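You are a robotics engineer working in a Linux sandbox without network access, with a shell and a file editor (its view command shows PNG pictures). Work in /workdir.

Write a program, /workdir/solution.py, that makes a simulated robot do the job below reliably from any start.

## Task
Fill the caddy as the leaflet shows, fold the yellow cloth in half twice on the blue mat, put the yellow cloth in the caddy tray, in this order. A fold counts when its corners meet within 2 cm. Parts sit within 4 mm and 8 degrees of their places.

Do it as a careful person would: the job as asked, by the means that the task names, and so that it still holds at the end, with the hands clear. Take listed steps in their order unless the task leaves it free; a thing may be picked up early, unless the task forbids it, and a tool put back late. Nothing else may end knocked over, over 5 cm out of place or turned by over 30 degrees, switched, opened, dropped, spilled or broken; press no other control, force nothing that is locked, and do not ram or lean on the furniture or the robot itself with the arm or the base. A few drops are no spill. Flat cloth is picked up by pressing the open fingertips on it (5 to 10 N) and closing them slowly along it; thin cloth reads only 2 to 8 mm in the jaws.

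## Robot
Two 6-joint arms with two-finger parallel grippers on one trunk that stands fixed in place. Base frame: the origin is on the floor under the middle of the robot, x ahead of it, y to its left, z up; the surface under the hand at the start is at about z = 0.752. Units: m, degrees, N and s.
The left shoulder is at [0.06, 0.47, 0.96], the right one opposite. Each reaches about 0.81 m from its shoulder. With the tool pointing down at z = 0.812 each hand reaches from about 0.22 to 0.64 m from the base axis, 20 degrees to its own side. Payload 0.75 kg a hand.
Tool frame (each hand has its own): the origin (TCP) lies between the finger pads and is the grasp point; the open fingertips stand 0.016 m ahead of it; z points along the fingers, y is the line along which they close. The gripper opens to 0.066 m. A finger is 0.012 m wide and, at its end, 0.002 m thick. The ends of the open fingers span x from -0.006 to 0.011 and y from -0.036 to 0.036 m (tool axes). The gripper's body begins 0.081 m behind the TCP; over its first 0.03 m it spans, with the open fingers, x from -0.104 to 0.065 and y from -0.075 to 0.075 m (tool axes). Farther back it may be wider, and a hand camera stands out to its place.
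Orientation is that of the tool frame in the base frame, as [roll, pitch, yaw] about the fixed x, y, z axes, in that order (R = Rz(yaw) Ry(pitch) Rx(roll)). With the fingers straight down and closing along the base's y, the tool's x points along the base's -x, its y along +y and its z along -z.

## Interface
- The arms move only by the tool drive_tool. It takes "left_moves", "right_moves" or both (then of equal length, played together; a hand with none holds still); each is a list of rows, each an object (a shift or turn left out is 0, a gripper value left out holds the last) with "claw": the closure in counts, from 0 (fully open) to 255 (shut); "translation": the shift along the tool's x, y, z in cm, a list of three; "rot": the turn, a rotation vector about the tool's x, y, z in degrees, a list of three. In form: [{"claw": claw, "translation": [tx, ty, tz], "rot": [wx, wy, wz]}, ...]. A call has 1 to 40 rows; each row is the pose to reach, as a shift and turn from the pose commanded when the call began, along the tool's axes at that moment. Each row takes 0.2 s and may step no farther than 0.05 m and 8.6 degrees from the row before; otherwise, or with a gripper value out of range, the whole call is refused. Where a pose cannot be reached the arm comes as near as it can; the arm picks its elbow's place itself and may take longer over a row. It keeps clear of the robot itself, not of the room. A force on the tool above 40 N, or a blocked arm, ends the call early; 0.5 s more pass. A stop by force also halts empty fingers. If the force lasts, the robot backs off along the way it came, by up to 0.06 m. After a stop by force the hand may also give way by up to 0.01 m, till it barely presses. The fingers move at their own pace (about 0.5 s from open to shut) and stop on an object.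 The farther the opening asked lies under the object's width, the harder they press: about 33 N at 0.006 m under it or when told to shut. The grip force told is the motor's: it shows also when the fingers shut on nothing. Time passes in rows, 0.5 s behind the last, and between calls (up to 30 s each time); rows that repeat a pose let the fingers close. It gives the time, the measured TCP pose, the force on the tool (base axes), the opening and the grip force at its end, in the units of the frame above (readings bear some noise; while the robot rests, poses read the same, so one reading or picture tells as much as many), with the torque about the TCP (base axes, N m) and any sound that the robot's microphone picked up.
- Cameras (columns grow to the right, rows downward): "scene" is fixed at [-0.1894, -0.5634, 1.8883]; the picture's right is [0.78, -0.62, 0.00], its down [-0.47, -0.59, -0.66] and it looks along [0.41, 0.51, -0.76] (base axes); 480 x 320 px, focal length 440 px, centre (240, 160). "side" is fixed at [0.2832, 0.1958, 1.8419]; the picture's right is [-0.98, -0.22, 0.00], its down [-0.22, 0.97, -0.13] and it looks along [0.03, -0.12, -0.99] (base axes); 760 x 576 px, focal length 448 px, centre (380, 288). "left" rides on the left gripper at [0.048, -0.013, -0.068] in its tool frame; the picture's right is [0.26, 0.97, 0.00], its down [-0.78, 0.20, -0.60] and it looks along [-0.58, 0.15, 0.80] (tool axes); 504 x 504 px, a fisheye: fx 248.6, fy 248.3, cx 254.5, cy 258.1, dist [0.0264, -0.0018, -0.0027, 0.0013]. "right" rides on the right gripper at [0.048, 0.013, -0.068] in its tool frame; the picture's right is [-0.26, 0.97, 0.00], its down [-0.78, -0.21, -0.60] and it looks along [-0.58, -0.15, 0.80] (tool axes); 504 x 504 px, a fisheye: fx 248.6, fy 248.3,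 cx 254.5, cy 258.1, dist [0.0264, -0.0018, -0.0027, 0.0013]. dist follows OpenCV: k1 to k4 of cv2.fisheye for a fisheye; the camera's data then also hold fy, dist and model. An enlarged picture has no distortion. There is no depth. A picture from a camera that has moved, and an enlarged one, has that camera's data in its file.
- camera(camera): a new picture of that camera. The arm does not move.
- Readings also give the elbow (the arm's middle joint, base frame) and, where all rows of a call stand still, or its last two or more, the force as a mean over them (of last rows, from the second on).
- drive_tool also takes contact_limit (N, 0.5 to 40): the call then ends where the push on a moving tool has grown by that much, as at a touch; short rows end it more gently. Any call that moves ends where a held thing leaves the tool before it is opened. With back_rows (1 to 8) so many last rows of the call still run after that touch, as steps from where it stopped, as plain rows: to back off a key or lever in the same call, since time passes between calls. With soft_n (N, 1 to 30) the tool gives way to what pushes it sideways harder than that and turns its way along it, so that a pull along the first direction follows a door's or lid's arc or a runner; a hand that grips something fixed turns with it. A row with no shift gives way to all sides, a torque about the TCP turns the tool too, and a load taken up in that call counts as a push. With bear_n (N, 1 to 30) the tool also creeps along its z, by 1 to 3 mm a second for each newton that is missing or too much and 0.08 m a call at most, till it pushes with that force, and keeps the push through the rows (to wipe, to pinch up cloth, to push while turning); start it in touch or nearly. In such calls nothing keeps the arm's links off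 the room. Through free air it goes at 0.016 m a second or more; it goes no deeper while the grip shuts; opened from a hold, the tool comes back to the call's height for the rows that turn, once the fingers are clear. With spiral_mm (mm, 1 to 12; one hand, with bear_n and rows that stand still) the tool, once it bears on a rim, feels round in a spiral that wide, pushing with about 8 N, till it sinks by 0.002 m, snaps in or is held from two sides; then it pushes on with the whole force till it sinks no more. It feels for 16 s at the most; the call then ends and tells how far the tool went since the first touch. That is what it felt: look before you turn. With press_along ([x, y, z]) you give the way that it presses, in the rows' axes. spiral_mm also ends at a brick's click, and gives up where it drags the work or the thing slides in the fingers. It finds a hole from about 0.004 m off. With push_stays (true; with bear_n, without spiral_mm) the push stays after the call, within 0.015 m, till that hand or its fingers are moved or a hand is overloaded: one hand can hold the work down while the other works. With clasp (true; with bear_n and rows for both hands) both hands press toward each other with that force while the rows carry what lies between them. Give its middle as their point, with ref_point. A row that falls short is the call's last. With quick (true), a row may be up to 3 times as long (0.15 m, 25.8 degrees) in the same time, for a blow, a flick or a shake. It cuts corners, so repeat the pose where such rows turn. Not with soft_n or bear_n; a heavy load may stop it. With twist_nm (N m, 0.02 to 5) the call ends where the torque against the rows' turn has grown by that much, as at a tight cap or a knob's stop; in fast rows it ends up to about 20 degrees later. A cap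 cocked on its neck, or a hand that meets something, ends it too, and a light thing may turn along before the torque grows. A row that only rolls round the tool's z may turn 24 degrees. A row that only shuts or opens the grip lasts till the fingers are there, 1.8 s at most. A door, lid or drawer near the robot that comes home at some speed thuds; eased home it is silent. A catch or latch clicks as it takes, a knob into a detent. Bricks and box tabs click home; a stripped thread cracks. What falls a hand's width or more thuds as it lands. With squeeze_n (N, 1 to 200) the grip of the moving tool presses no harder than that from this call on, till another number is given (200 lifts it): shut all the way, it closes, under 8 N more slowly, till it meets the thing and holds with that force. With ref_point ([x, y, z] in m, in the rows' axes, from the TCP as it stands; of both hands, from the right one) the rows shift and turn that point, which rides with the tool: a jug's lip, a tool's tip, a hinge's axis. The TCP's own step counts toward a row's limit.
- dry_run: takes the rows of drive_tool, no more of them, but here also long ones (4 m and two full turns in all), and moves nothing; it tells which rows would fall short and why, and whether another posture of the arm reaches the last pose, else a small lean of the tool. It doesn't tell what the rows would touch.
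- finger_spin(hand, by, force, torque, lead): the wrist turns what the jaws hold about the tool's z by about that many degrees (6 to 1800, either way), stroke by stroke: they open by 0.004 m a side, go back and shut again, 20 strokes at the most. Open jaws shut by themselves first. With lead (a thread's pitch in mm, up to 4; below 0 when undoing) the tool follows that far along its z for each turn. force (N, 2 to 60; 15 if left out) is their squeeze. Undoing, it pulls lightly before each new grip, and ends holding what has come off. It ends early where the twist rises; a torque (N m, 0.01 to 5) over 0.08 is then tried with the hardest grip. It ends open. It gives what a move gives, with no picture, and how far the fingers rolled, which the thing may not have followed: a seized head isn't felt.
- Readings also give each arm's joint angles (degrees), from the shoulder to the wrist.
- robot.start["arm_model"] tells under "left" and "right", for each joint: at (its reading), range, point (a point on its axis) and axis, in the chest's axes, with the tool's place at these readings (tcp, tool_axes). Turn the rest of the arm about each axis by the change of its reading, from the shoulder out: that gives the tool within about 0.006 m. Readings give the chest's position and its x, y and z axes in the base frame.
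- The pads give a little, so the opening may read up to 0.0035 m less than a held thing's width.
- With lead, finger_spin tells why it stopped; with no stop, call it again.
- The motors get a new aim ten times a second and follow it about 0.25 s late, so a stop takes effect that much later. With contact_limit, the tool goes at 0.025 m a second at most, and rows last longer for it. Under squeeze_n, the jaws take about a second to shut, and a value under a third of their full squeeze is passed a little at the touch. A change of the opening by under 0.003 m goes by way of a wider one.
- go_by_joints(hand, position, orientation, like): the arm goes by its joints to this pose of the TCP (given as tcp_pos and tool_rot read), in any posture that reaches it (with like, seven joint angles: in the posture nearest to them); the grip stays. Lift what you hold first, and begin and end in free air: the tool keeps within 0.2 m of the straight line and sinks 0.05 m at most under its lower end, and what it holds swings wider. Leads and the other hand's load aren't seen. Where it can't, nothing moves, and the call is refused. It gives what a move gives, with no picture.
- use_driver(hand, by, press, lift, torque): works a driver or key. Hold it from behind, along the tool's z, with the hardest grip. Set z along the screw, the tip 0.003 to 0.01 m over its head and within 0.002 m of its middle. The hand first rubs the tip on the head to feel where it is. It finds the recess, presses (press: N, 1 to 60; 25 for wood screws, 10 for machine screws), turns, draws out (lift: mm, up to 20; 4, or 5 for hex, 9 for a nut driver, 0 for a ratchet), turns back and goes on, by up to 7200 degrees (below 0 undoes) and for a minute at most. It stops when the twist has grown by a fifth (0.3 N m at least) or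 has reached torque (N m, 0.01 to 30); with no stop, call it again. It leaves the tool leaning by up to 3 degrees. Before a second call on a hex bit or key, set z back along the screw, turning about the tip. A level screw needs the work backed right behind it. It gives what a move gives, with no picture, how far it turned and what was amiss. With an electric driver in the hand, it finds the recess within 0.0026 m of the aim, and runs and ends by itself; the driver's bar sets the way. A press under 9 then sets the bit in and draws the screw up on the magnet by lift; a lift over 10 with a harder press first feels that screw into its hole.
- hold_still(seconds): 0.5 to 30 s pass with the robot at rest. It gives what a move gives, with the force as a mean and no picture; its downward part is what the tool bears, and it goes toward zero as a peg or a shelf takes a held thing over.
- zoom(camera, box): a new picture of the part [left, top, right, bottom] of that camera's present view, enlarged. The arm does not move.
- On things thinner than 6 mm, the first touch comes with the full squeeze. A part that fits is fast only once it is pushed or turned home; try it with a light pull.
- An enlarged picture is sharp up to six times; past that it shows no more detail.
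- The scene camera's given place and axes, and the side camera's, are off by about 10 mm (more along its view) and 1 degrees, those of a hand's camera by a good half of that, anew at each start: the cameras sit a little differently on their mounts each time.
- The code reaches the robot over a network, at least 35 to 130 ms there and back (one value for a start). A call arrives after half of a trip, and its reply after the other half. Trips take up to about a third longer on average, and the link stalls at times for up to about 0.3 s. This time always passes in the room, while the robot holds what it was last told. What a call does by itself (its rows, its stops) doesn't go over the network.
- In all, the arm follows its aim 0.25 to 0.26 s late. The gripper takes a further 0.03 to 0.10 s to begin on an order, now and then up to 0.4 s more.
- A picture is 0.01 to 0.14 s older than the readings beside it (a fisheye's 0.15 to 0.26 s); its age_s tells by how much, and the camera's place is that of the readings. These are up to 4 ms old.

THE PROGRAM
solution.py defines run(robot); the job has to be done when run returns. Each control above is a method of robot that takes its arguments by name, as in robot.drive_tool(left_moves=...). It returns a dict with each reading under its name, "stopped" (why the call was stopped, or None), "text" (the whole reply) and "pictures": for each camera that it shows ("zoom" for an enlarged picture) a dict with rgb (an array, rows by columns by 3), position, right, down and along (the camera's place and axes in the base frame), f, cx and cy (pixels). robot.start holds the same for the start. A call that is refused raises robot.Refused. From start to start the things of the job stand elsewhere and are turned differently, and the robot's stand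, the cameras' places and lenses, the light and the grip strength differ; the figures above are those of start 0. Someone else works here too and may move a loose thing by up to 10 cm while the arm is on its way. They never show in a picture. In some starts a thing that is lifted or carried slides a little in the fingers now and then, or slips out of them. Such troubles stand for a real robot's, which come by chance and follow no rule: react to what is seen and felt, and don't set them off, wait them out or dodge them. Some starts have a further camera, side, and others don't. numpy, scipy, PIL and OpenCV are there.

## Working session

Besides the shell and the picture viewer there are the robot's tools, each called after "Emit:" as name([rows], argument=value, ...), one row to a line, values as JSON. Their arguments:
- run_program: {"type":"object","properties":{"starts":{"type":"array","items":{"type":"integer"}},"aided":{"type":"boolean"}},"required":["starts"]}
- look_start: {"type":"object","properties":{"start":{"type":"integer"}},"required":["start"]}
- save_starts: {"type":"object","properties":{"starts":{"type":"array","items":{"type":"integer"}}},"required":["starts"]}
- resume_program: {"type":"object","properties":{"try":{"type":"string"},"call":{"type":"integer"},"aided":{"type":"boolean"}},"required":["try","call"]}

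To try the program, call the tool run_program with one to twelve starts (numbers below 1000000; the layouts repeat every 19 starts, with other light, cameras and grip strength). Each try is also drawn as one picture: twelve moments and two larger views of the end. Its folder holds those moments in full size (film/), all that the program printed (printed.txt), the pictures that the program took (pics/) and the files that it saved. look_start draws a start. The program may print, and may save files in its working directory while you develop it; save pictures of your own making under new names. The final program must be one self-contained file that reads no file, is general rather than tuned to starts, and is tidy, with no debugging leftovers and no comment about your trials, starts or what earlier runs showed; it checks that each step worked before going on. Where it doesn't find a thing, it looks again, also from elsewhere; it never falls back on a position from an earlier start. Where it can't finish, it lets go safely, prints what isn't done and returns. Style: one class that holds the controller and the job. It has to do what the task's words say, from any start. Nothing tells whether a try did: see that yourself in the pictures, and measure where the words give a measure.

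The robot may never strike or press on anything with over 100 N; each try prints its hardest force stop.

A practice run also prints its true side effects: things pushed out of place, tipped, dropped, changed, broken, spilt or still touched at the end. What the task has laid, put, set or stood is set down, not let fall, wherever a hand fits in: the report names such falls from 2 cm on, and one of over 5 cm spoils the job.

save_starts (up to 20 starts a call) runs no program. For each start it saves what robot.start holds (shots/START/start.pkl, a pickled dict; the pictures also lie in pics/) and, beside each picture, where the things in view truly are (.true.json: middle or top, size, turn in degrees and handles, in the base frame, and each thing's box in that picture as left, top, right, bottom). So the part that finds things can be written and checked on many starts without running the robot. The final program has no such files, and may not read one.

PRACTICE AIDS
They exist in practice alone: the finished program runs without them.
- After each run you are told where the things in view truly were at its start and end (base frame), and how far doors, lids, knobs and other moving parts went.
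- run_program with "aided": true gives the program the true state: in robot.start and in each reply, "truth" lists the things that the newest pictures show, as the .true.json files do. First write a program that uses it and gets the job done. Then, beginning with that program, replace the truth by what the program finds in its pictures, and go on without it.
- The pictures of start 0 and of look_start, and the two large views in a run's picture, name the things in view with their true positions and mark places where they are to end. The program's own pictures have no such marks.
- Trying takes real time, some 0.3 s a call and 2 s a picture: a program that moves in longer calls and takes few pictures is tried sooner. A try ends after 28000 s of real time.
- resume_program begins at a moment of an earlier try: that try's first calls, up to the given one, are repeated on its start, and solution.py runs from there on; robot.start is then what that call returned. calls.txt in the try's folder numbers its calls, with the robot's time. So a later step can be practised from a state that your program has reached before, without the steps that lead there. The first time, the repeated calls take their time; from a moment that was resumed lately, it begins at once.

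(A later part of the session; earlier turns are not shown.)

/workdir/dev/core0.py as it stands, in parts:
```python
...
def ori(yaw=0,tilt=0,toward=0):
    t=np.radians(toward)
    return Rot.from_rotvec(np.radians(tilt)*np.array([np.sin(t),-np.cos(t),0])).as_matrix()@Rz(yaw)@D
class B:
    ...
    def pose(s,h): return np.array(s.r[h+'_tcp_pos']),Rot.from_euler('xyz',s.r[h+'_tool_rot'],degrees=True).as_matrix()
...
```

```bash
cd /workdir; cat > dev/kin.py <<'E'
def rotm(v):
    return cv2.Rodrigues(np.asarray(v,float))[0]
def rotv(R):
    return Rot.from_matrix(R).as_rotvec()
JI=[0,1,3,4,5,6]
class Kin:
    def __init__(s,M,z=0.96):
        s.at=np.radians(M['at'])[JI];s.ax=np.array(M['axis'])[JI];s.ax/=np.linalg.norm(s.ax,axis=1,keepdims=True)
        s.pt=np.array(M['point'])[JI]+[0,0,z];s.tcp=np.array(M['tcp'])+[0,0,z];s.R=Rot.from_matrix(np.array(M['tool_axes']).T).as_matrix()
    def fk(s,q):
        R=np.eye(3);t=np.zeros(3);A=np.zeros((6,3));P=np.zeros((6,3))
        for i in range(6):
            A[i]=R@s.ax[i];P[i]=R@s.pt[i]+t;Q=rotm(A[i]*(q[i]-s.at[i]));R=Q@R;t=Q@(t-P[i])+P[i]
        p=R@s.tcp+t
        return p,R@s.R,np.r_[np.cross(A,p-P).T,A.T]
    def ik(s,p,R,q):
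        q=np.array(q,float)
        for _ in range(30):
            a,B,J=s.fk(q);e=np.r_[p-a,rotv(R@B.T)]
            if np.abs(e).max()<1e-5: break
            q+=np.clip(np.linalg.solve(J.T@J+1e-6*np.eye(6),J.T@e),-.3,.3)
        return q
E
cat > dev/e4.py <<'E'
def run(robot):
    b=B(robot);rng=np.random.default_rng(1);log=[]
    b.r=robot.hold_still(seconds=1)
    C={h:b.pose(h) for h in('left','right')};K={h:Kin(robot.start['arm_model'][h]) for h in C}
    def q_of(h): return K[h].ik(*b.pose(h),np.radians(b.r[h+'_joint angles'])[JI])
    def go(T,speed=0.03):
        rows={};ds={}
        for h,(p,R) in T.items(): ds[h]=(C[h][1].T@(p-C[h][0]),np.degrees(rotv(C[h][1].T@R)))
        n=int(max(max(np.linalg.norm(d)/speed,np.linalg.norm(w)/8) for d,w in ds.values()))+1
        q0={h:q_of(h) for h in T}
        b.r=robot.drive_tool(**{h+'_moves':[dict(translation=list(d*100*(i+1)/n),rot=list(w*(i+1)/n)) for i in range(n)] for h,(d,w) in ds.items()})
        q1={h:q_of(h) for h in T}
        b.r=robot.hold_still(seconds=0.5)
        for h in T:
            C[h]=T[h];q=q_of(h);log.append(dict(h=h,q0=q0[h],q1=q1[h],q=q,qc=K[h].ik(*C[h],q),F=b.r[h+'_mean force'],M=b.r[h+'_moment'],J=K[h].fk(q)[2],n=n))
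    go({'right':(np.array([0.35,-0.3,1.0]),ori())})
    for k in range(14):
        r=rng.uniform(0.3,0.56);a=np.radians(rng.uniform(-10,30));z=rng.uniform(0.92,1.0)
        T={h:(np.array([0.06+r*np.cos(a),sg*(0.47-r*np.sin(a)),z]),ori(rng.uniform(-40,40),rng.uniform(0,12),rng.uniform(0,360))) for h,sg in(('left',1),('right',-1))}
        go(T)
        for j in range(3):
            go({h:(p+rng.normal(0,0.006,3),rotm(rng.normal(0,0.02,3))@R) for h,(p,R) in C.items()})
    pickle.dump(log,open('log.pkl','wb'))
E
cat dev/core0.py dev/kin.py dev/e4.py > solution.py
cat > dev/a4.py <<'E'
import pickle,glob,numpy as np,sys
sys.path.insert(0,'dev');import cv2
np.set_printoptions(precision=2,suppress=True,linewidth=200)
im=np.full((4*250,6*250,3),255,np.uint8);row=0
for f in sorted(glob.glob('runs/007*/log.pkl')):
  L=pickle.load(open(f,'rb'))
  for h in('left','right'):
    l=[x for x in L if x['h']==h][1:]
    e=np.degrees([x['qc']-x['q'] for x in l]);d=np.degrees([x['q']-x['q0'] for x in l]);late=np.degrees([x['q']-x['q1'] for x in l])
    hi=np.array([np.median(e[d[:,j]>.3,j]) for j in range(6)]);lo=np.array([np.median(e[d[:,j]<-.3,j]) for j in range(6)])
    print(f,h,'half',(hi-lo)/2,'mid',(hi+lo)/2,'sd',np.array([e[d[:,j]>.3,j].std() for j in range(6)]),'late',np.abs(late).max(0))
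    if row<4:
      for j in range(6):
        cv2.rectangle(im,(j*250,row*250),(j*250+249,row*250+249),(0,0,0));cv2.line(im,(j*250,row*250+125),(j*250+249,row*250+125),(200,200,200))
        for x,a,b in zip(l,d[:,j],e[:,j]):
            r=np.hypot(*x['J'][:2,0]);cv2.circle(im,(int(j*250+125+np.arcsinh(a*3)*20),int(row*250+125-b*60)),2,(0,int(np.clip((0.56-r)*1000,0,200)),int(np.clip((r-.3)*1000,0,255))),-1)
    row+=1
cv2.imwrite('v/a.png',im)
E
```

```text
(no output)
```

Emit:
run_program(starts=[12,16,3])

```text
start 12: the program ran to its end; ended at 128 s after 115 calls; force stops 0; side effects: none; picture: runs/007_start12/film.png
truly, at the start (base frame, m): screen mist bottle middle [0.416, 0.317, 0.806], turned -24.0 degrees; dusting brush middle [0.297, 0.366, 0.796], turned 112.0 degrees; swab box middle [0.29, 0.263, 0.79], turned 45.0 degrees; lens pen middle [0.397, 0.414, 0.796], turned -84.0 degrees; dropper bottle middle [0.339, 0.253, 0.793], turned -88.0 degrees; yellow cloth middle [0.555, 0.346, 0.768], its own corners [[0.446, 0.407, 0.751], [0.489, 0.307, 0.751], [0.615, 0.236, 0.751], [0.535, 0.402, 0.789]], 30% lying open; blue mat top [0.47, 0.04, 0.752], turned -90.0 degrees; caddy tray top [0.405, -0.27, 0.754], turned -90.0 degrees; cleaning caddy middle [0.433, -0.27, 0.767], turned -90.0 degrees
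truly, at the end (base frame, m): screen mist bottle middle [0.416, 0.317, 0.806], turned -24.0 degrees; dusting brush middle [0.297, 0.366, 0.796], turned 112.0 degrees; swab box middle [0.29, 0.263, 0.79], turned 45.0 degrees; lens pen middle [0.397, 0.414, 0.796], turned -84.0 degrees; dropper bottle middle [0.339, 0.253, 0.793], turned -88.0 degrees; yellow cloth middle [0.555, 0.346, 0.768], its own corners [[0.446, 0.407, 0.751], [0.489, 0.307, 0.751], [0.615, 0.236, 0.751], [0.535, 0.402, 0.789]], 30% lying open; blue mat top [0.47, 0.04, 0.752], turned -90.0 degrees; caddy tray top [0.405, -0.27, 0.754], turned -90.0 degrees; cleaning caddy middle [0.433, -0.27, 0.767], turned -90.0 degrees; spacer middle [0.705, -0.74, 0.77], turned 90.0 degrees; pin holder middle [0.585, -0.83, 0.76], turned -90.0 degrees; spacer middle [0.705, -0.8, 0.77], turned 90.0 degrees

start 16: the program ran to its end; ended at 131 s after 115 calls; force stops 0; side effects: none; picture: runs/007_start16/film.png
truly, at the start (base frame, m): screen mist bottle middle [0.283, 0.348, 0.806], turned -101.0 degrees; dusting brush middle [0.416, 0.439, 0.796], turned 74.0 degrees; swab box middle [0.348, 0.409, 0.79], turned 115.0 degrees; lens pen middle [0.417, 0.339, 0.796], turned -67.0 degrees; dropper bottle middle [0.428, 0.259, 0.793], turned 25.0 degrees; yellow cloth middle [0.582, 0.351, 0.767], its own corners [[0.47, 0.416, 0.751], [0.478, 0.311, 0.751], [0.663, 0.248, 0.751], [0.667, 0.454, 0.751]], 38% lying open; blue mat top [0.47, 0.04, 0.752], turned -90.0 degrees; caddy tray top [0.405, -0.27, 0.754], turned -90.0 degrees; cleaning caddy middle [0.433, -0.27, 0.767], turned -90.0 degrees
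truly, at the end (base frame, m): screen mist bottle middle [0.283, 0.348, 0.806], turned -101.0 degrees; dusting brush middle [0.416, 0.439, 0.796], turned 74.0 degrees; swab box middle [0.348, 0.409, 0.79], turned 115.0 degrees; lens pen middle [0.417, 0.339, 0.796], turned -67.0 degrees; dropper bottle middle [0.428, 0.259, 0.793], turned 25.0 degrees; yellow cloth middle [0.582, 0.351, 0.767], its own corners [[0.47, 0.416, 0.751], [0.478, 0.311, 0.751], [0.663, 0.248, 0.751], [0.667, 0.454, 0.751]], 38% lying open; blue mat top [0.47, 0.04, 0.752], turned -90.0 degrees; caddy tray top [0.405, -0.27, 0.754], turned -90.0 degrees; cleaning caddy middle [0.433, -0.27, 0.767], turned -90.0 degrees; spacer middle [0.705, -0.74, 0.77], turned 90.0 degrees; pin holder middle [0.585, -0.83, 0.76], turned -90.0 degrees; plunger middle [0.608, -0.851, 0.788], turned 90.0 degrees

start 3: the program ran to its end; ended at 135 s after 115 calls; force stops 0; side effects: none; picture: runs/007_start3/film.png
truly, at the start (base frame, m): screen mist bottle middle [0.319, 0.275, 0.806], turned 108.0 degrees; dusting brush middle [0.279, 0.461, 0.796], turned -12.0 degrees; swab box middle [0.307, 0.341, 0.79], turned 126.0 degrees; lens pen middle [0.364, 0.424, 0.796], turned -70.0 degrees; dropper bottle middle [0.374, 0.321, 0.793], turned -69.0 degrees; yellow cloth middle [0.585, 0.385, 0.767], its own corners [[0.476, 0.425, 0.757], [0.505, 0.346, 0.751], [0.647, 0.308, 0.751], [0.627, 0.471, 0.769]], 32% lying open; blue mat top [0.47, 0.04, 0.752], turned -90.0 degrees; caddy tray top [0.405, -0.27, 0.754], turned -90.0 degrees; cleaning caddy middle [0.433, -0.27, 0.767], turned -90.0 degrees
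truly, at the end (base frame, m): screen mist bottle middle [0.319, 0.275, 0.806], turned 108.0 degrees; dusting brush middle [0.279, 0.461, 0.796], turned -12.0 degrees; swab box middle [0.307, 0.341, 0.79], turned 126.0 degrees; lens pen middle [0.364, 0.424, 0.796], turned -70.0 degrees; dropper bottle middle [0.374, 0.321, 0.793], turned -69.0 degrees; yellow cloth middle [0.585, 0.385, 0.767], its own corners [[0.476, 0.425, 0.757], [0.505, 0.346, 0.751], [0.647, 0.308, 0.751], [0.627, 0.471, 0.769]], 32% lying open; blue mat top [0.47, 0.04, 0.752], turned -90.0 degrees; caddy tray top [0.405, -0.27, 0.754], turned -90.0 degrees; cleaning caddy middle [0.433, -0.27, 0.767], turned -90.0 degrees; pin holder middle [0.585, -0.83, 0.76], turned -90.0 degrees
```

```bash
cd /workdir; python3 dev/a4.py
```

```text
runs/007_start12/log.pkl left half [0.23 0.46 0.39 0.13 0.13 0.22] mid [ 0.09 -0.49  0.22 -0.16 -0.35  0.07] sd [0.17 0.17 0.29 0.34 0.24 0.18] late [0.09 0.27 0.59 0.26 0.39 0.32]
runs/007_start12/log.pkl right half [0.23 0.53 0.43 0.2  0.07 0.26] mid [ 0.42 -0.23 -0.79 -1.52  0.49  0.64] sd [0.21 0.25 0.36 0.24 0.24 0.43] late [0.13 0.31 0.54 0.22 0.44 0.36]
runs/007_start16/log.pkl left half [0.31 0.36 0.32 0.09 0.13 0.29] mid [-0.02 -0.58  0.35 -0.11 -0.35  0.  ] sd [0.1  0.3  0.23 0.23 0.36 0.19] late [0.17 0.28 0.61 0.37 0.42 0.26]
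runs/007_start16/log.pkl right half [0.26 0.51 0.43 0.16 0.1  0.24] mid [ 0.36 -0.37 -0.6  -1.45  0.33  0.7 ] sd [0.19 0.23 0.35 0.19 0.22 0.44] late [0.15 0.34 0.49 0.32 0.5  0.26]
runs/007_start3/log.pkl left half [0.2  0.5  0.38 0.12 0.04 0.38] mid [ 0.02 -0.51  0.09  0.04 -0.22 -0.  ] sd [0.15 0.3  0.22 0.25 0.25 0.2 ] late [0.34 0.27 0.47 0.29 0.4  0.88]
runs/007_start3/log.pkl right half [ 0.17  0.51  0.33  0.1  -0.    0.26] mid [ 0.4  -0.15 -0.42 -1.12 -0.2   0.66] sd [0.21 0.43 0.3  0.21 0.26 0.34] late [0.19 0.21 0.34 0.37 0.37 0.47]
```

View /workdir/v/a.png

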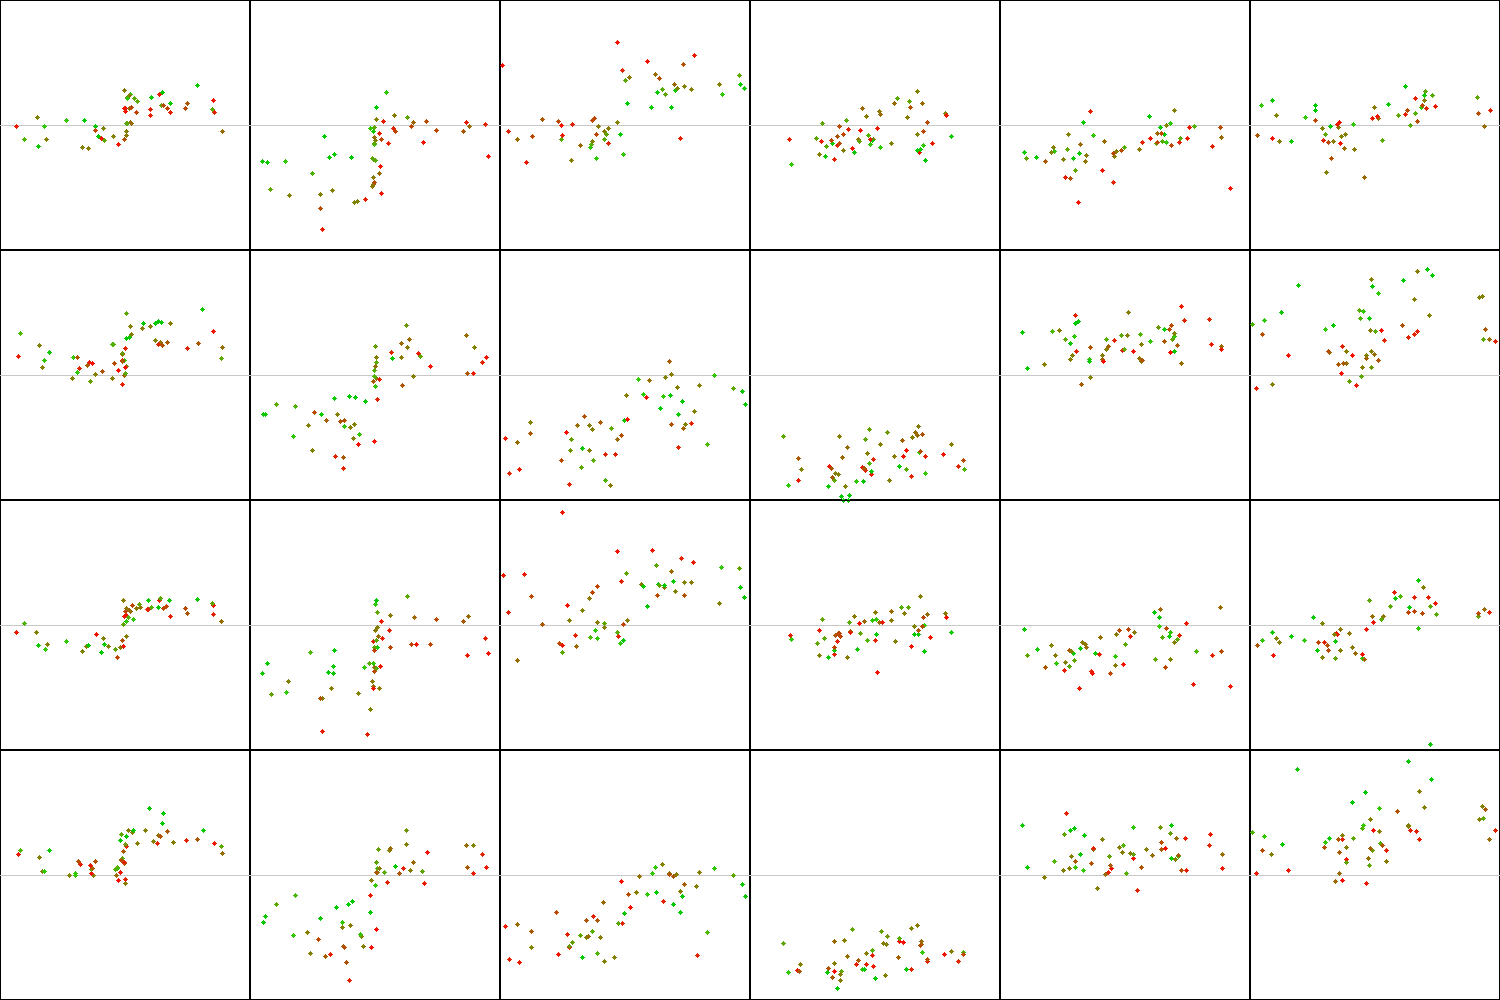

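```bash
cd /workdir; cat > dev/a4.py <<'E'
import pickle,glob,numpy as np,sys
sys.path.insert(0,'dev');import cv2
from scipy.spatial.transform import Rotation as Rot
from scipy.optimize import least_squares
exec(open('dev/kin.py').read())
np.set_printoptions(precision=2,suppress=True,linewidth=200)
im=np.full((4*250,6*250,3),255,np.uint8);row=0
for f in sorted(glob.glob('runs/007*/log.pkl')):
  L=pickle.load(open(f,'rb'));AM=pickle.load(open('shots/%s/start.pkl'%f.split('start')[1].split('/')[0],'rb'))['arm_model']
  for h in('left','right'):
    K=Kin(AM[h]);l=[x for x in L if x['h']==h][1:]
    e0=np.array([x['qc']-x['q'] for x in l]);d=np.degrees([x['q']-x['q0'] for x in l])
    P=np.array([K.fk(x['q'])[0] for x in l]);Ji=np.array([np.linalg.inv(x['J']) for x in l])
    r=np.array([np.hypot(*(K.fk(x['q'])[0]-K.fk(x['q'])[1][:,2]*.12-K.pt[1])[:2]) for x in l])
    S=np.sign(d)*(np.abs(d)>.15)
    def E(x):
        tw=np.c_[x[:3]+np.cross(x[3:6],P-[.35,0,1]),np.tile(x[3:6],(len(P),1))]
        return np.degrees(e0+np.einsum('nij,nj->ni',Ji,tw))
    def res(x):
        b=x[6:12]+np.outer(r-.45,[x[12],x[13],x[14],0,0,0]);m=np.outer(np.ones(len(r)),[0,x[15],x[16],0,x[17],0])+np.outer(r-.45,[0,x[18],0,0,0,0])
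        return ((E(x)-S*b-m)*np.abs(S)).ravel()
    o=least_squares(res,np.zeros(19),loss='soft_l1',f_scale=.05);x=o.x
    print(h,'G',x[:3]*1e3,np.degrees(x[3:6]),'b',x[6:12],'db',x[12:15],'m',x[15:19],'res',np.sqrt((o.fun.reshape(-1,6)**2).mean(0)))
    e=E(x)
    if row<4:
      for j in range(6):
        cv2.rectangle(im,(j*250,row*250),(j*250+249,row*250+249),(0,0,0));cv2.line(im,(j*250,row*250+125),(j*250+249,row*250+125),(200,200,200))
        for rr,a,b in zip(r,d[:,j],e[:,j]):
            cv2.circle(im,(int(j*250+125+np.arcsinh(a*3)*20),int(row*250+125-b*80)),2,(0,int(np.clip((0.56-rr)*1000,0,200)),int(np.clip((rr-.3)*1000,0,255))),-1)
    row+=1
cv2.imwrite('v/a.png',im[:500])
E
python3 dev/a4.py
```

```text
left G [1.25 0.04 7.33] [-0.33 -1.16  0.06] b [0.24 0.65 0.45 0.11 0.19 0.2 ] db [-0.45  1.28  0.28] m [-1.41 -0.06 -0.42 -3.84] res [0.1  0.12 0.24 0.12 0.23 0.19]
right G [ 0.33  0.54 10.89] [ 1.56 -0.76 -0.14] b [0.21 0.59 0.39 0.1  0.05 0.2 ] db [-0.3   1.21 -0.07] m [-1.02 -0.14 -0.48 -3.88] res [0.1  0.14 0.25 0.14 0.23 0.17]
left G [ 1.51 -0.43  7.  ] [-0.23 -0.81  0.03] b [0.28 0.68 0.34 0.11 0.14 0.32] db [-0.69 -0.34 -0.8 ] m [-1.06 -0.31 -0.04 -3.65] res [0.08 0.12 0.27 0.09 0.23 0.15]
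right G [ 0.33  0.48 12.59] [ 1.47 -0.58 -0.06] b [0.26 0.66 0.47 0.12 0.06 0.24] db [-0.47  1.8  -0.27] m [-1.04 -0.5  -0.01 -3.12] res [0.09 0.15 0.25 0.14 0.22 0.21]
left G [1.28 0.13 7.06] [-0.11 -1.09  0.1 ] b [0.23 0.64 0.39 0.13 0.08 0.36] db [-0.63  1.84 -0.03] m [-1.47 -0.33  0.02 -2.47] res [0.11 0.16 0.29 0.13 0.23 0.18]
right G [ 0.47 -0.66 13.84] [ 1.17 -0.58  0.02] b [ 0.2   0.64  0.36  0.1  -0.01  0.24] db [-0.4   0.71  0.46] m [-0.97 -0.83  0.16 -3.44] res [0.11 0.19 0.29 0.12 0.24 0.16]
```

View /workdir/v/a.png

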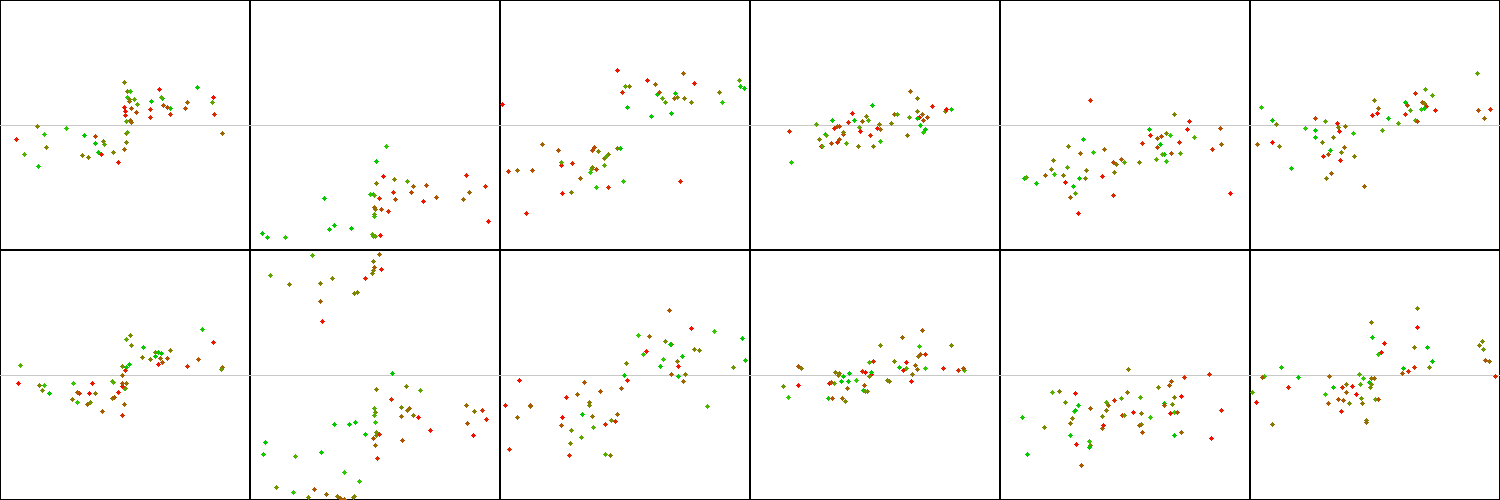

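```bash
cd /workdir; cat >> dev/a4.py <<'E'
E
python3 - <<'E'
s=open('/workdir/dev/a4.py').read()
s=s.replace("    e=E(x)\n","""    e=E(x)
    tau=np.array([x_['J'].T@np.r_[x_['F'],x_['M']] for x_ in l]);em=e-np.outer(np.ones(len(r)),[0,x[15],x[16],0,x[17],0])-np.outer(r-.45,[0,x[18],0,0,0,0])
    c=[np.polyfit(em[:,j],tau[:,j],1) for j in range(6)]
    print('   Nm/deg',np.array([a[0] for a in c]),'off',np.array([a[1] for a in c]),'res deg',np.array([(tau[:,j]-np.polyval(c[j],em[:,j])).std()/abs(c[j][0]) for j in range(6)]))
""")
open('/workdir/dev/a4.py','w').write(s)
E
python3 dev/a4.py | grep Nm
```

```text
   Nm/deg [-0.34  0.2  -1.63  0.06  0.67 -0.08] off [-0.02  0.15  0.07 -0.    0.05  0.  ] res deg [0.28 1.62 0.43 1.03 1.03 0.35]
   Nm/deg [-0.14  0.32 -1.84 -0.    0.68 -0.11] off [ 0.01  0.15  0.01  0.02 -0.03  0.01] res deg [ 0.87  0.58  0.37 85.31  1.1   0.28]
   Nm/deg [-0.39  0.12 -1.56 -0.03  0.47 -0.09] off [-0.02  0.14  0.    0.    0.01  0.01] res deg [0.19 2.4  0.39 2.03 1.38 0.28]
   Nm/deg [-0.24  0.35 -2.17 -0.04  0.17 -0.08] off [ 0.01  0.13  0.1   0.    0.03 -0.  ] res deg [0.52 0.77 0.3  1.84 4.82 0.35]
   Nm/deg [-0.3   0.24 -1.7   0.01 -0.07 -0.1 ] off [-0.01  0.16  0.12  0.01  0.07  0.01] res deg [ 0.31  1.27  0.43  5.63 10.26  0.31]
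   Nm/deg [-0.21  0.21 -1.76 -0.05  0.64 -0.08] off [ 0.    0.15 -0.03 -0.    0.01 -0.  ] res deg [0.47 1.19 0.37 1.2  1.14 0.33]
```

```bash
cd /workdir
mkdir -p src; cat > src/a_head.py <<'E'
"""Fill the cleaning caddy, fold the yellow cloth twice on the mat and put it in the tray.

All positions are in the mat's frame: the origin lies under the middle of the mat, x points away
from the robot, y to its left and z is the height above the floor. The hand cameras see the mat's
edges, and from them each arm learns how its true pose differs from its readings.
"""
from types import SimpleNamespace

import cv2
import numpy as np
from scipy import ndimage
from scipy.optimize import least_squares
from scipy.spatial.transform import Rotation

HANDS = ("left", "right")
SIDE = {"left": 1, "right": -1}
JOINTS = [0, 1, 3, 4, 5, 6]
UP = np.array([0.0, 0.0, 1.0])

TABLE_TOP, MAT_TOP, MAT_HALF, MAT_ROUND = 0.750, 0.752, 0.18, 0.015
FULL_GAP, TIP_AHEAD, TIP_CORNER = 0.066, 0.016, 0.0058
WRIST_BEHIND, WRIST_REACH = 0.2, 0.575

# Half the band in which each joint sticks, and the gear play of each joint.
FRICTION = np.radians([0.22, 0.62, 0.38, 0.10, 0.08, 0.22])
PLAY = np.radians([0.35, 0.0, 0.0, 0.0, 0.0, 0.6])

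# Prior of an arm's pose error: joint zeros, bending, base shift, base turn, tool shift, share of
# the gear play, and a last six joint errors that are forgotten as the joints move on.
ERROR_MEAN = np.r_[np.radians([0, 2.0, -1.3, 0, 0, 0]), np.zeros(11), 1, 1, np.zeros(6)]
PASSING = np.radians([0.2, 0.1, 0.15, 0.15, 0.15, 0.3])
ERROR_SPREAD = np.r_[np.radians([0.8, 1.5, 1.5, 1.5, 1.2, 3.0, 2, 2]), 0.025, 0.025, 0.006,
                     np.radians([0.7, 0.7, 3]), 0.006, 0.006, 0.006, 0.4, 0.4, PASSING]

E
cat > src/b_geo.py <<'E'

def rot(vector):
    return cv2.Rodrigues(np.asarray(vector, float))[0]


def turn_of(matrix):
    return Rotation.from_matrix(matrix).as_rotvec()


def unit(vector):
    return vector / (np.linalg.norm(vector, axis=-1, keepdims=True) + 1e-12)


def heading(vector):
    return np.degrees(np.arctan2(vector[1], vector[0]))


def along(degrees):
    return np.array([np.cos(np.radians(degrees)), np.sin(np.radians(degrees))])


def wrap(degrees, period=360):
    return (degrees + period / 2) % period - period / 2


def at(xy, z):
    return np.array([xy[0], xy[1], z])


def frame(yaw=0.0, tilt=0.0, toward=None):
    """Tool axes: fingers down, the camera looking along yaw, then leaned towards a heading."""
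    lean = np.radians(tilt) * at(along((yaw if toward is None else toward) - 90), 0)
    return rot(lean) @ rot(UP * np.radians(yaw)) @ np.diag([-1.0, 1.0, -1.0])


def box_distance(xy, half, radius):
    """Signed distance from the outline of a rectangle with rounded corners."""
    q = np.abs(xy) - (np.asarray(half) - radius)
    return np.linalg.norm(np.maximum(q, 0), axis=-1) + np.minimum(q.max(-1), 0) - radius


def lens(picture, angle):
    k = picture["dist"]
    return 1 + k[0] * angle ** 2 + k[1] * angle ** 4 + k[2] * angle ** 6 + k[3] * angle ** 8


def project(picture, points):
    """Pixel indices (column, row) of points."""
    x, y, z = np.moveaxis((np.asarray(points) - picture["eye"]) @ picture["axes"], -1, 0)
    if picture.get("model") == "fisheye":
        radius = np.hypot(x, y) + 1e-12
        angle = np.arctan2(radius, z)
        bounded = np.minimum(angle, 1.4)
        scale = angle * lens(picture, bounded) / radius
    else:
        scale = 1 / np.maximum(z, 1e-3)
    return np.stack([picture["f"] * x * scale + picture["cx"],
                     picture.get("fy", picture["f"]) * y * scale + picture["cy"]], -1) - 0.5


def rays(picture, pixels):
    """Unit directions through pixel indices."""
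    pixels = np.asarray(pixels, float) + 0.5
    x = (pixels[..., 0] - picture["cx"]) / picture["f"]
    y = (pixels[..., 1] - picture["cy"]) / picture.get("fy", picture["f"])
    radius = np.hypot(x, y) + 1e-12
    angle = np.arctan(radius)
    if picture.get("model") == "fisheye":
        for _ in range(5):
            angle = radius / lens(picture, angle)
    sine = np.sin(angle) / radius
    return np.stack([x * sine, y * sine, np.cos(angle)], -1) @ picture["axes"].T


def on_plane(picture, pixels, z):
    """Where the rays through pixels meet a level plane."""
    way = rays(picture, pixels)
    return picture["eye"][:2] + way[..., :2] * (z - picture["eye"][2]) / np.minimum(way[..., 2:], -0.02)


def sample(image, pixels):
    """Bilinear samples of an image, zero outside of it."""
    flat = np.asarray(pixels, np.float32).reshape(-1, 2)
    padded = np.resize(flat, (-(-len(flat) // 1024), 1024, 2))
    values = cv2.remap(image, padded, None, cv2.INTER_LINEAR)
    return values.reshape(-1, *image.shape[2:])[:len(flat)].reshape(*pixels.shape[:-1], *image.shape[2:])


def blobs(mask, least):
    """The connected parts of a mask that have some size, the largest first."""
    _, labels, stats, _ = cv2.connectedComponentsWithStats(mask.astype(np.uint8))
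    return [labels == k for k in 1 + np.argsort(-stats[1:, 4]) if stats[k, 4] >= least]


def opened(mask, size=3):
    return cv2.morphologyEx(mask.astype(np.uint8), cv2.MORPH_OPEN, np.ones((size, size), np.uint8)) > 0


def outline(mask):
    """Boundary pixels of a mask and the outward normals there."""
    found = cv2.findContours(mask.astype(np.uint8), cv2.RETR_LIST, cv2.CHAIN_APPROX_NONE)[0]
    if not found:
        return np.zeros((0, 2)), np.zeros((0, 2))
    pixels = np.concatenate([c[:, 0] for c in found])
    rows, columns = np.gradient(cv2.GaussianBlur(mask.astype(np.float32), (0, 0), 2))
    return pixels.astype(float), -unit(np.stack([columns, rows], -1)[pixels[:, 1], pixels[:, 0]])


def mat_mask(image):
    """The blue mat: the largest blue patch and all others of the same tint."""
    total = image.sum(2) + 10
    parts = blobs(opened(((image[..., 2] - image[..., 0]) / total > 0.15) & (total > 80)), 150)
    tints = [unit(np.median(image[part], 0)) for part in parts]
    return sum((p for p, t in zip(parts, tints) if np.abs(t - tints[0]).max() < 0.045),
               np.zeros(total.shape)) > 0


def mat_edge(image):
    """Sub-pixel points where the mat borders on the bare table."""
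    mask = mat_mask(image)
    if not mask.any():
        return np.zeros((0, 2))
    pixels, normals = outline(mask)
    steps = np.arange(-4, 5.01, 0.5)
    colours = sample(image, pixels[:, None] + steps[:, None] * normals[:, None])
    inner, outer = colours[:, 0], colours[:, -1]
    good = ((outer[:, 0] - outer[:, 2] > 0.02 * outer.sum(1)) & (outer[:, 0] > 1.5 * inner[:, 0])
            & (outer[:, 2] > 0.5 * outer[:, 0])
            & (np.abs(unit(inner) - unit(np.median(image[mask], 0))).max(1) < 0.06))
    blue = (colours[..., 2] - colours[..., 0])[good]
    share = np.clip((blue - blue[:, -1:]) / (blue[:, :1] - blue[:, -1:] + 1e-6), 0, 1)
    return pixels[good] + (steps[0] + (share[:, 1:] + share[:, :-1]).sum(1) / 4)[:, None] * normals[good]

E
cat > src/d_arm.py <<'E'

class CaddyJob:
    """The controller of the two arms and the job that it does with them."""

    def __init__(self, robot):
        self.robot = robot
        self.now = robot.start
        self.to_mat = (np.eye(3), np.zeros(3))
        self.arm = {hand: self.new_arm(hand) for hand in HANDS}
        self.take(robot.start)

    # Arm model

    def new_arm(self, hand):
        model, chest = self.now["arm_model"][hand], np.array(self.now["chest position"])
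        position, axes = self.reading(hand)
        camera = self.now["pictures"][hand]
        eye = axes.T @ (camera["position"] - position)
        angles = np.radians(model["at"])[JOINTS]
        return SimpleNamespace(
            zero=angles, axes=unit(np.array(model["axis"])[JOINTS]),
            points=np.array(model["point"])[JOINTS] + chest, tcp=np.array(model["tcp"]) + chest,
            frame=Rotation.from_matrix(np.transpose(model["tool_axes"])).as_matrix(),
            limits=np.radians(model["range"])[JOINTS], q=angles, slack=np.zeros(6), play=np.zeros(6),
            error=ERROR_MEAN.copy(), doubt=np.diag(ERROR_SPREAD ** 2),
            eye_read=eye, eye=eye, eye_axes=axes.T @ self.camera_axes(camera))

    @staticmethod
    def camera_axes(picture):
        return Rotation.from_matrix(np.stack([picture[k] for k in ("right", "down", "along")], 1)).as_matrix()

    def reading(self, hand):
        axes = Rotation.from_euler("xyz", self.now[hand + "_tool_rot"], degrees=True).as_matrix()
        return np.array(self.now[hand + "_tcp_pos"]), axes

    def forward(self, hand, q):
        """Tool position, axes and Jacobian in the base frame, as the motors would read them."""
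        arm = self.arm[hand]
        turn, shift = np.eye(3), np.zeros(3)
        axes, points = np.zeros((6, 3)), np.zeros((6, 3))
        for k in range(6):
            axes[k], points[k] = turn @ arm.axes[k], turn @ arm.points[k] + shift
            step = rot(axes[k] * (q[k] - arm.zero[k]))
            turn, shift = step @ turn, step @ (shift - points[k]) + points[k]
        position = turn @ arm.tcp + shift
        return position, turn @ arm.frame, np.r_[np.cross(axes, position - points).T, axes.T]

    def stretch(self, hand, position, axes):
        """How much farther out than usual the hand's weight hangs."""
        return np.linalg.norm((position - 0.12 * axes[:, 2] - self.arm[hand].points[1])[:2]) - 0.45

    def expected(self, hand, q, play):
        """Pose without errors in the mat's frame, its Jacobian, and how the error terms move it."""
        position, axes, jacobian = self.forward(hand, q)
        stretch, lever = self.stretch(hand, position, axes), position - self.arm[hand].points[1]
        turn, shift = self.to_mat
        jacobian = np.r_[turn @ jacobian[:3], turn @ jacobian[3:]]
        none = np.zeros((3, 3))
        terms = np.c_[jacobian, jacobian[:, 1:3] * stretch, np.r_[np.eye(3), none],
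                      np.r_[np.cross(np.eye(3), turn @ lever).T, np.eye(3)], np.r_[turn @ axes, none],
                      (jacobian * play)[:, [0, 5]], jacobian]
        return turn @ position + shift, turn @ axes, jacobian, terms

    def true_pose(self, hand, q, play):
        position, axes, jacobian, terms = self.expected(hand, q, play)
        twist = terms @ self.arm[hand].error
        return position + twist[:3], rot(twist[3:]) @ axes, jacobian

    def pose(self, hand):
        """Best knowledge of where the tool truly is."""
        return self.true_pose(hand, self.arm[hand].q, self.arm[hand].play)[:2]

    @staticmethod
    def solve(model, position, axes, q):
        """Joint angles at which a model takes a pose, and by how much it misses."""
        for _ in range(25):
            here, held, jacobian = model(q)
            miss = np.r_[position - here, turn_of(axes @ held.T)]
            if np.abs(miss).max() < 3e-5:
                break
            q = q + np.clip(np.linalg.solve(jacobian.T @ jacobian + 1e-5 * np.eye(6), jacobian.T @ miss), -0.4, 0.4)
        return q, np.abs(miss).max()

    def shoulder(self, hand):
        return self.to_mat[0] @ self.arm[hand].points[1] + self.to_mat[1] + self.arm[hand].error[8:11]

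    def outward(self, hand, point):
        """Heading from the shoulder to a point."""
        return heading(point[:2] - self.shoulder(hand)[:2])

    def lean(self, hand, point, toward=None, most=60):
        """The least tilt towards a heading with which the tool reaches a point, or None."""
        toward = self.outward(hand, point) if toward is None else toward
        for tilt in range(0, most + 1):
            if np.linalg.norm(point - WRIST_BEHIND * frame(toward, tilt)[:, 2] - self.shoulder(hand)) < WRIST_REACH:
                return tilt
        return None

    def note(self, hand, position, axes):
        """Follow a new reading of the tool's pose."""
        arm = self.arm[hand]
        q = self.solve(lambda angles: self.forward(hand, angles), position, axes, arm.q)[0]
        moved = q - arm.q
        keep = np.r_[np.ones(len(ERROR_MEAN) - 6), np.exp(-np.abs(moved) / np.radians(8))]
        arm.error = arm.error * keep
        arm.doubt = arm.doubt * np.outer(keep, keep) + np.diag((1 - keep ** 2) * ERROR_SPREAD ** 2)
        arm.q, arm.play = q, np.clip(arm.play - moved, -PLAY, PLAY)

    def take(self, reply):
        self.now = reply
        for hand in HANDS:
            arm = self.arm[hand]
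            angles = np.radians(reply[hand + "_joint angles"])[JOINTS]
            if np.abs(angles - arm.q).max() > 0.01:
                arm.q, before = angles, arm.q
                q = self.solve(lambda a: self.forward(hand, a), *self.reading(hand), angles)[0]
                arm.q = before
            self.note(hand, *self.reading(hand))

E
echo
```

```text
(no output)
```

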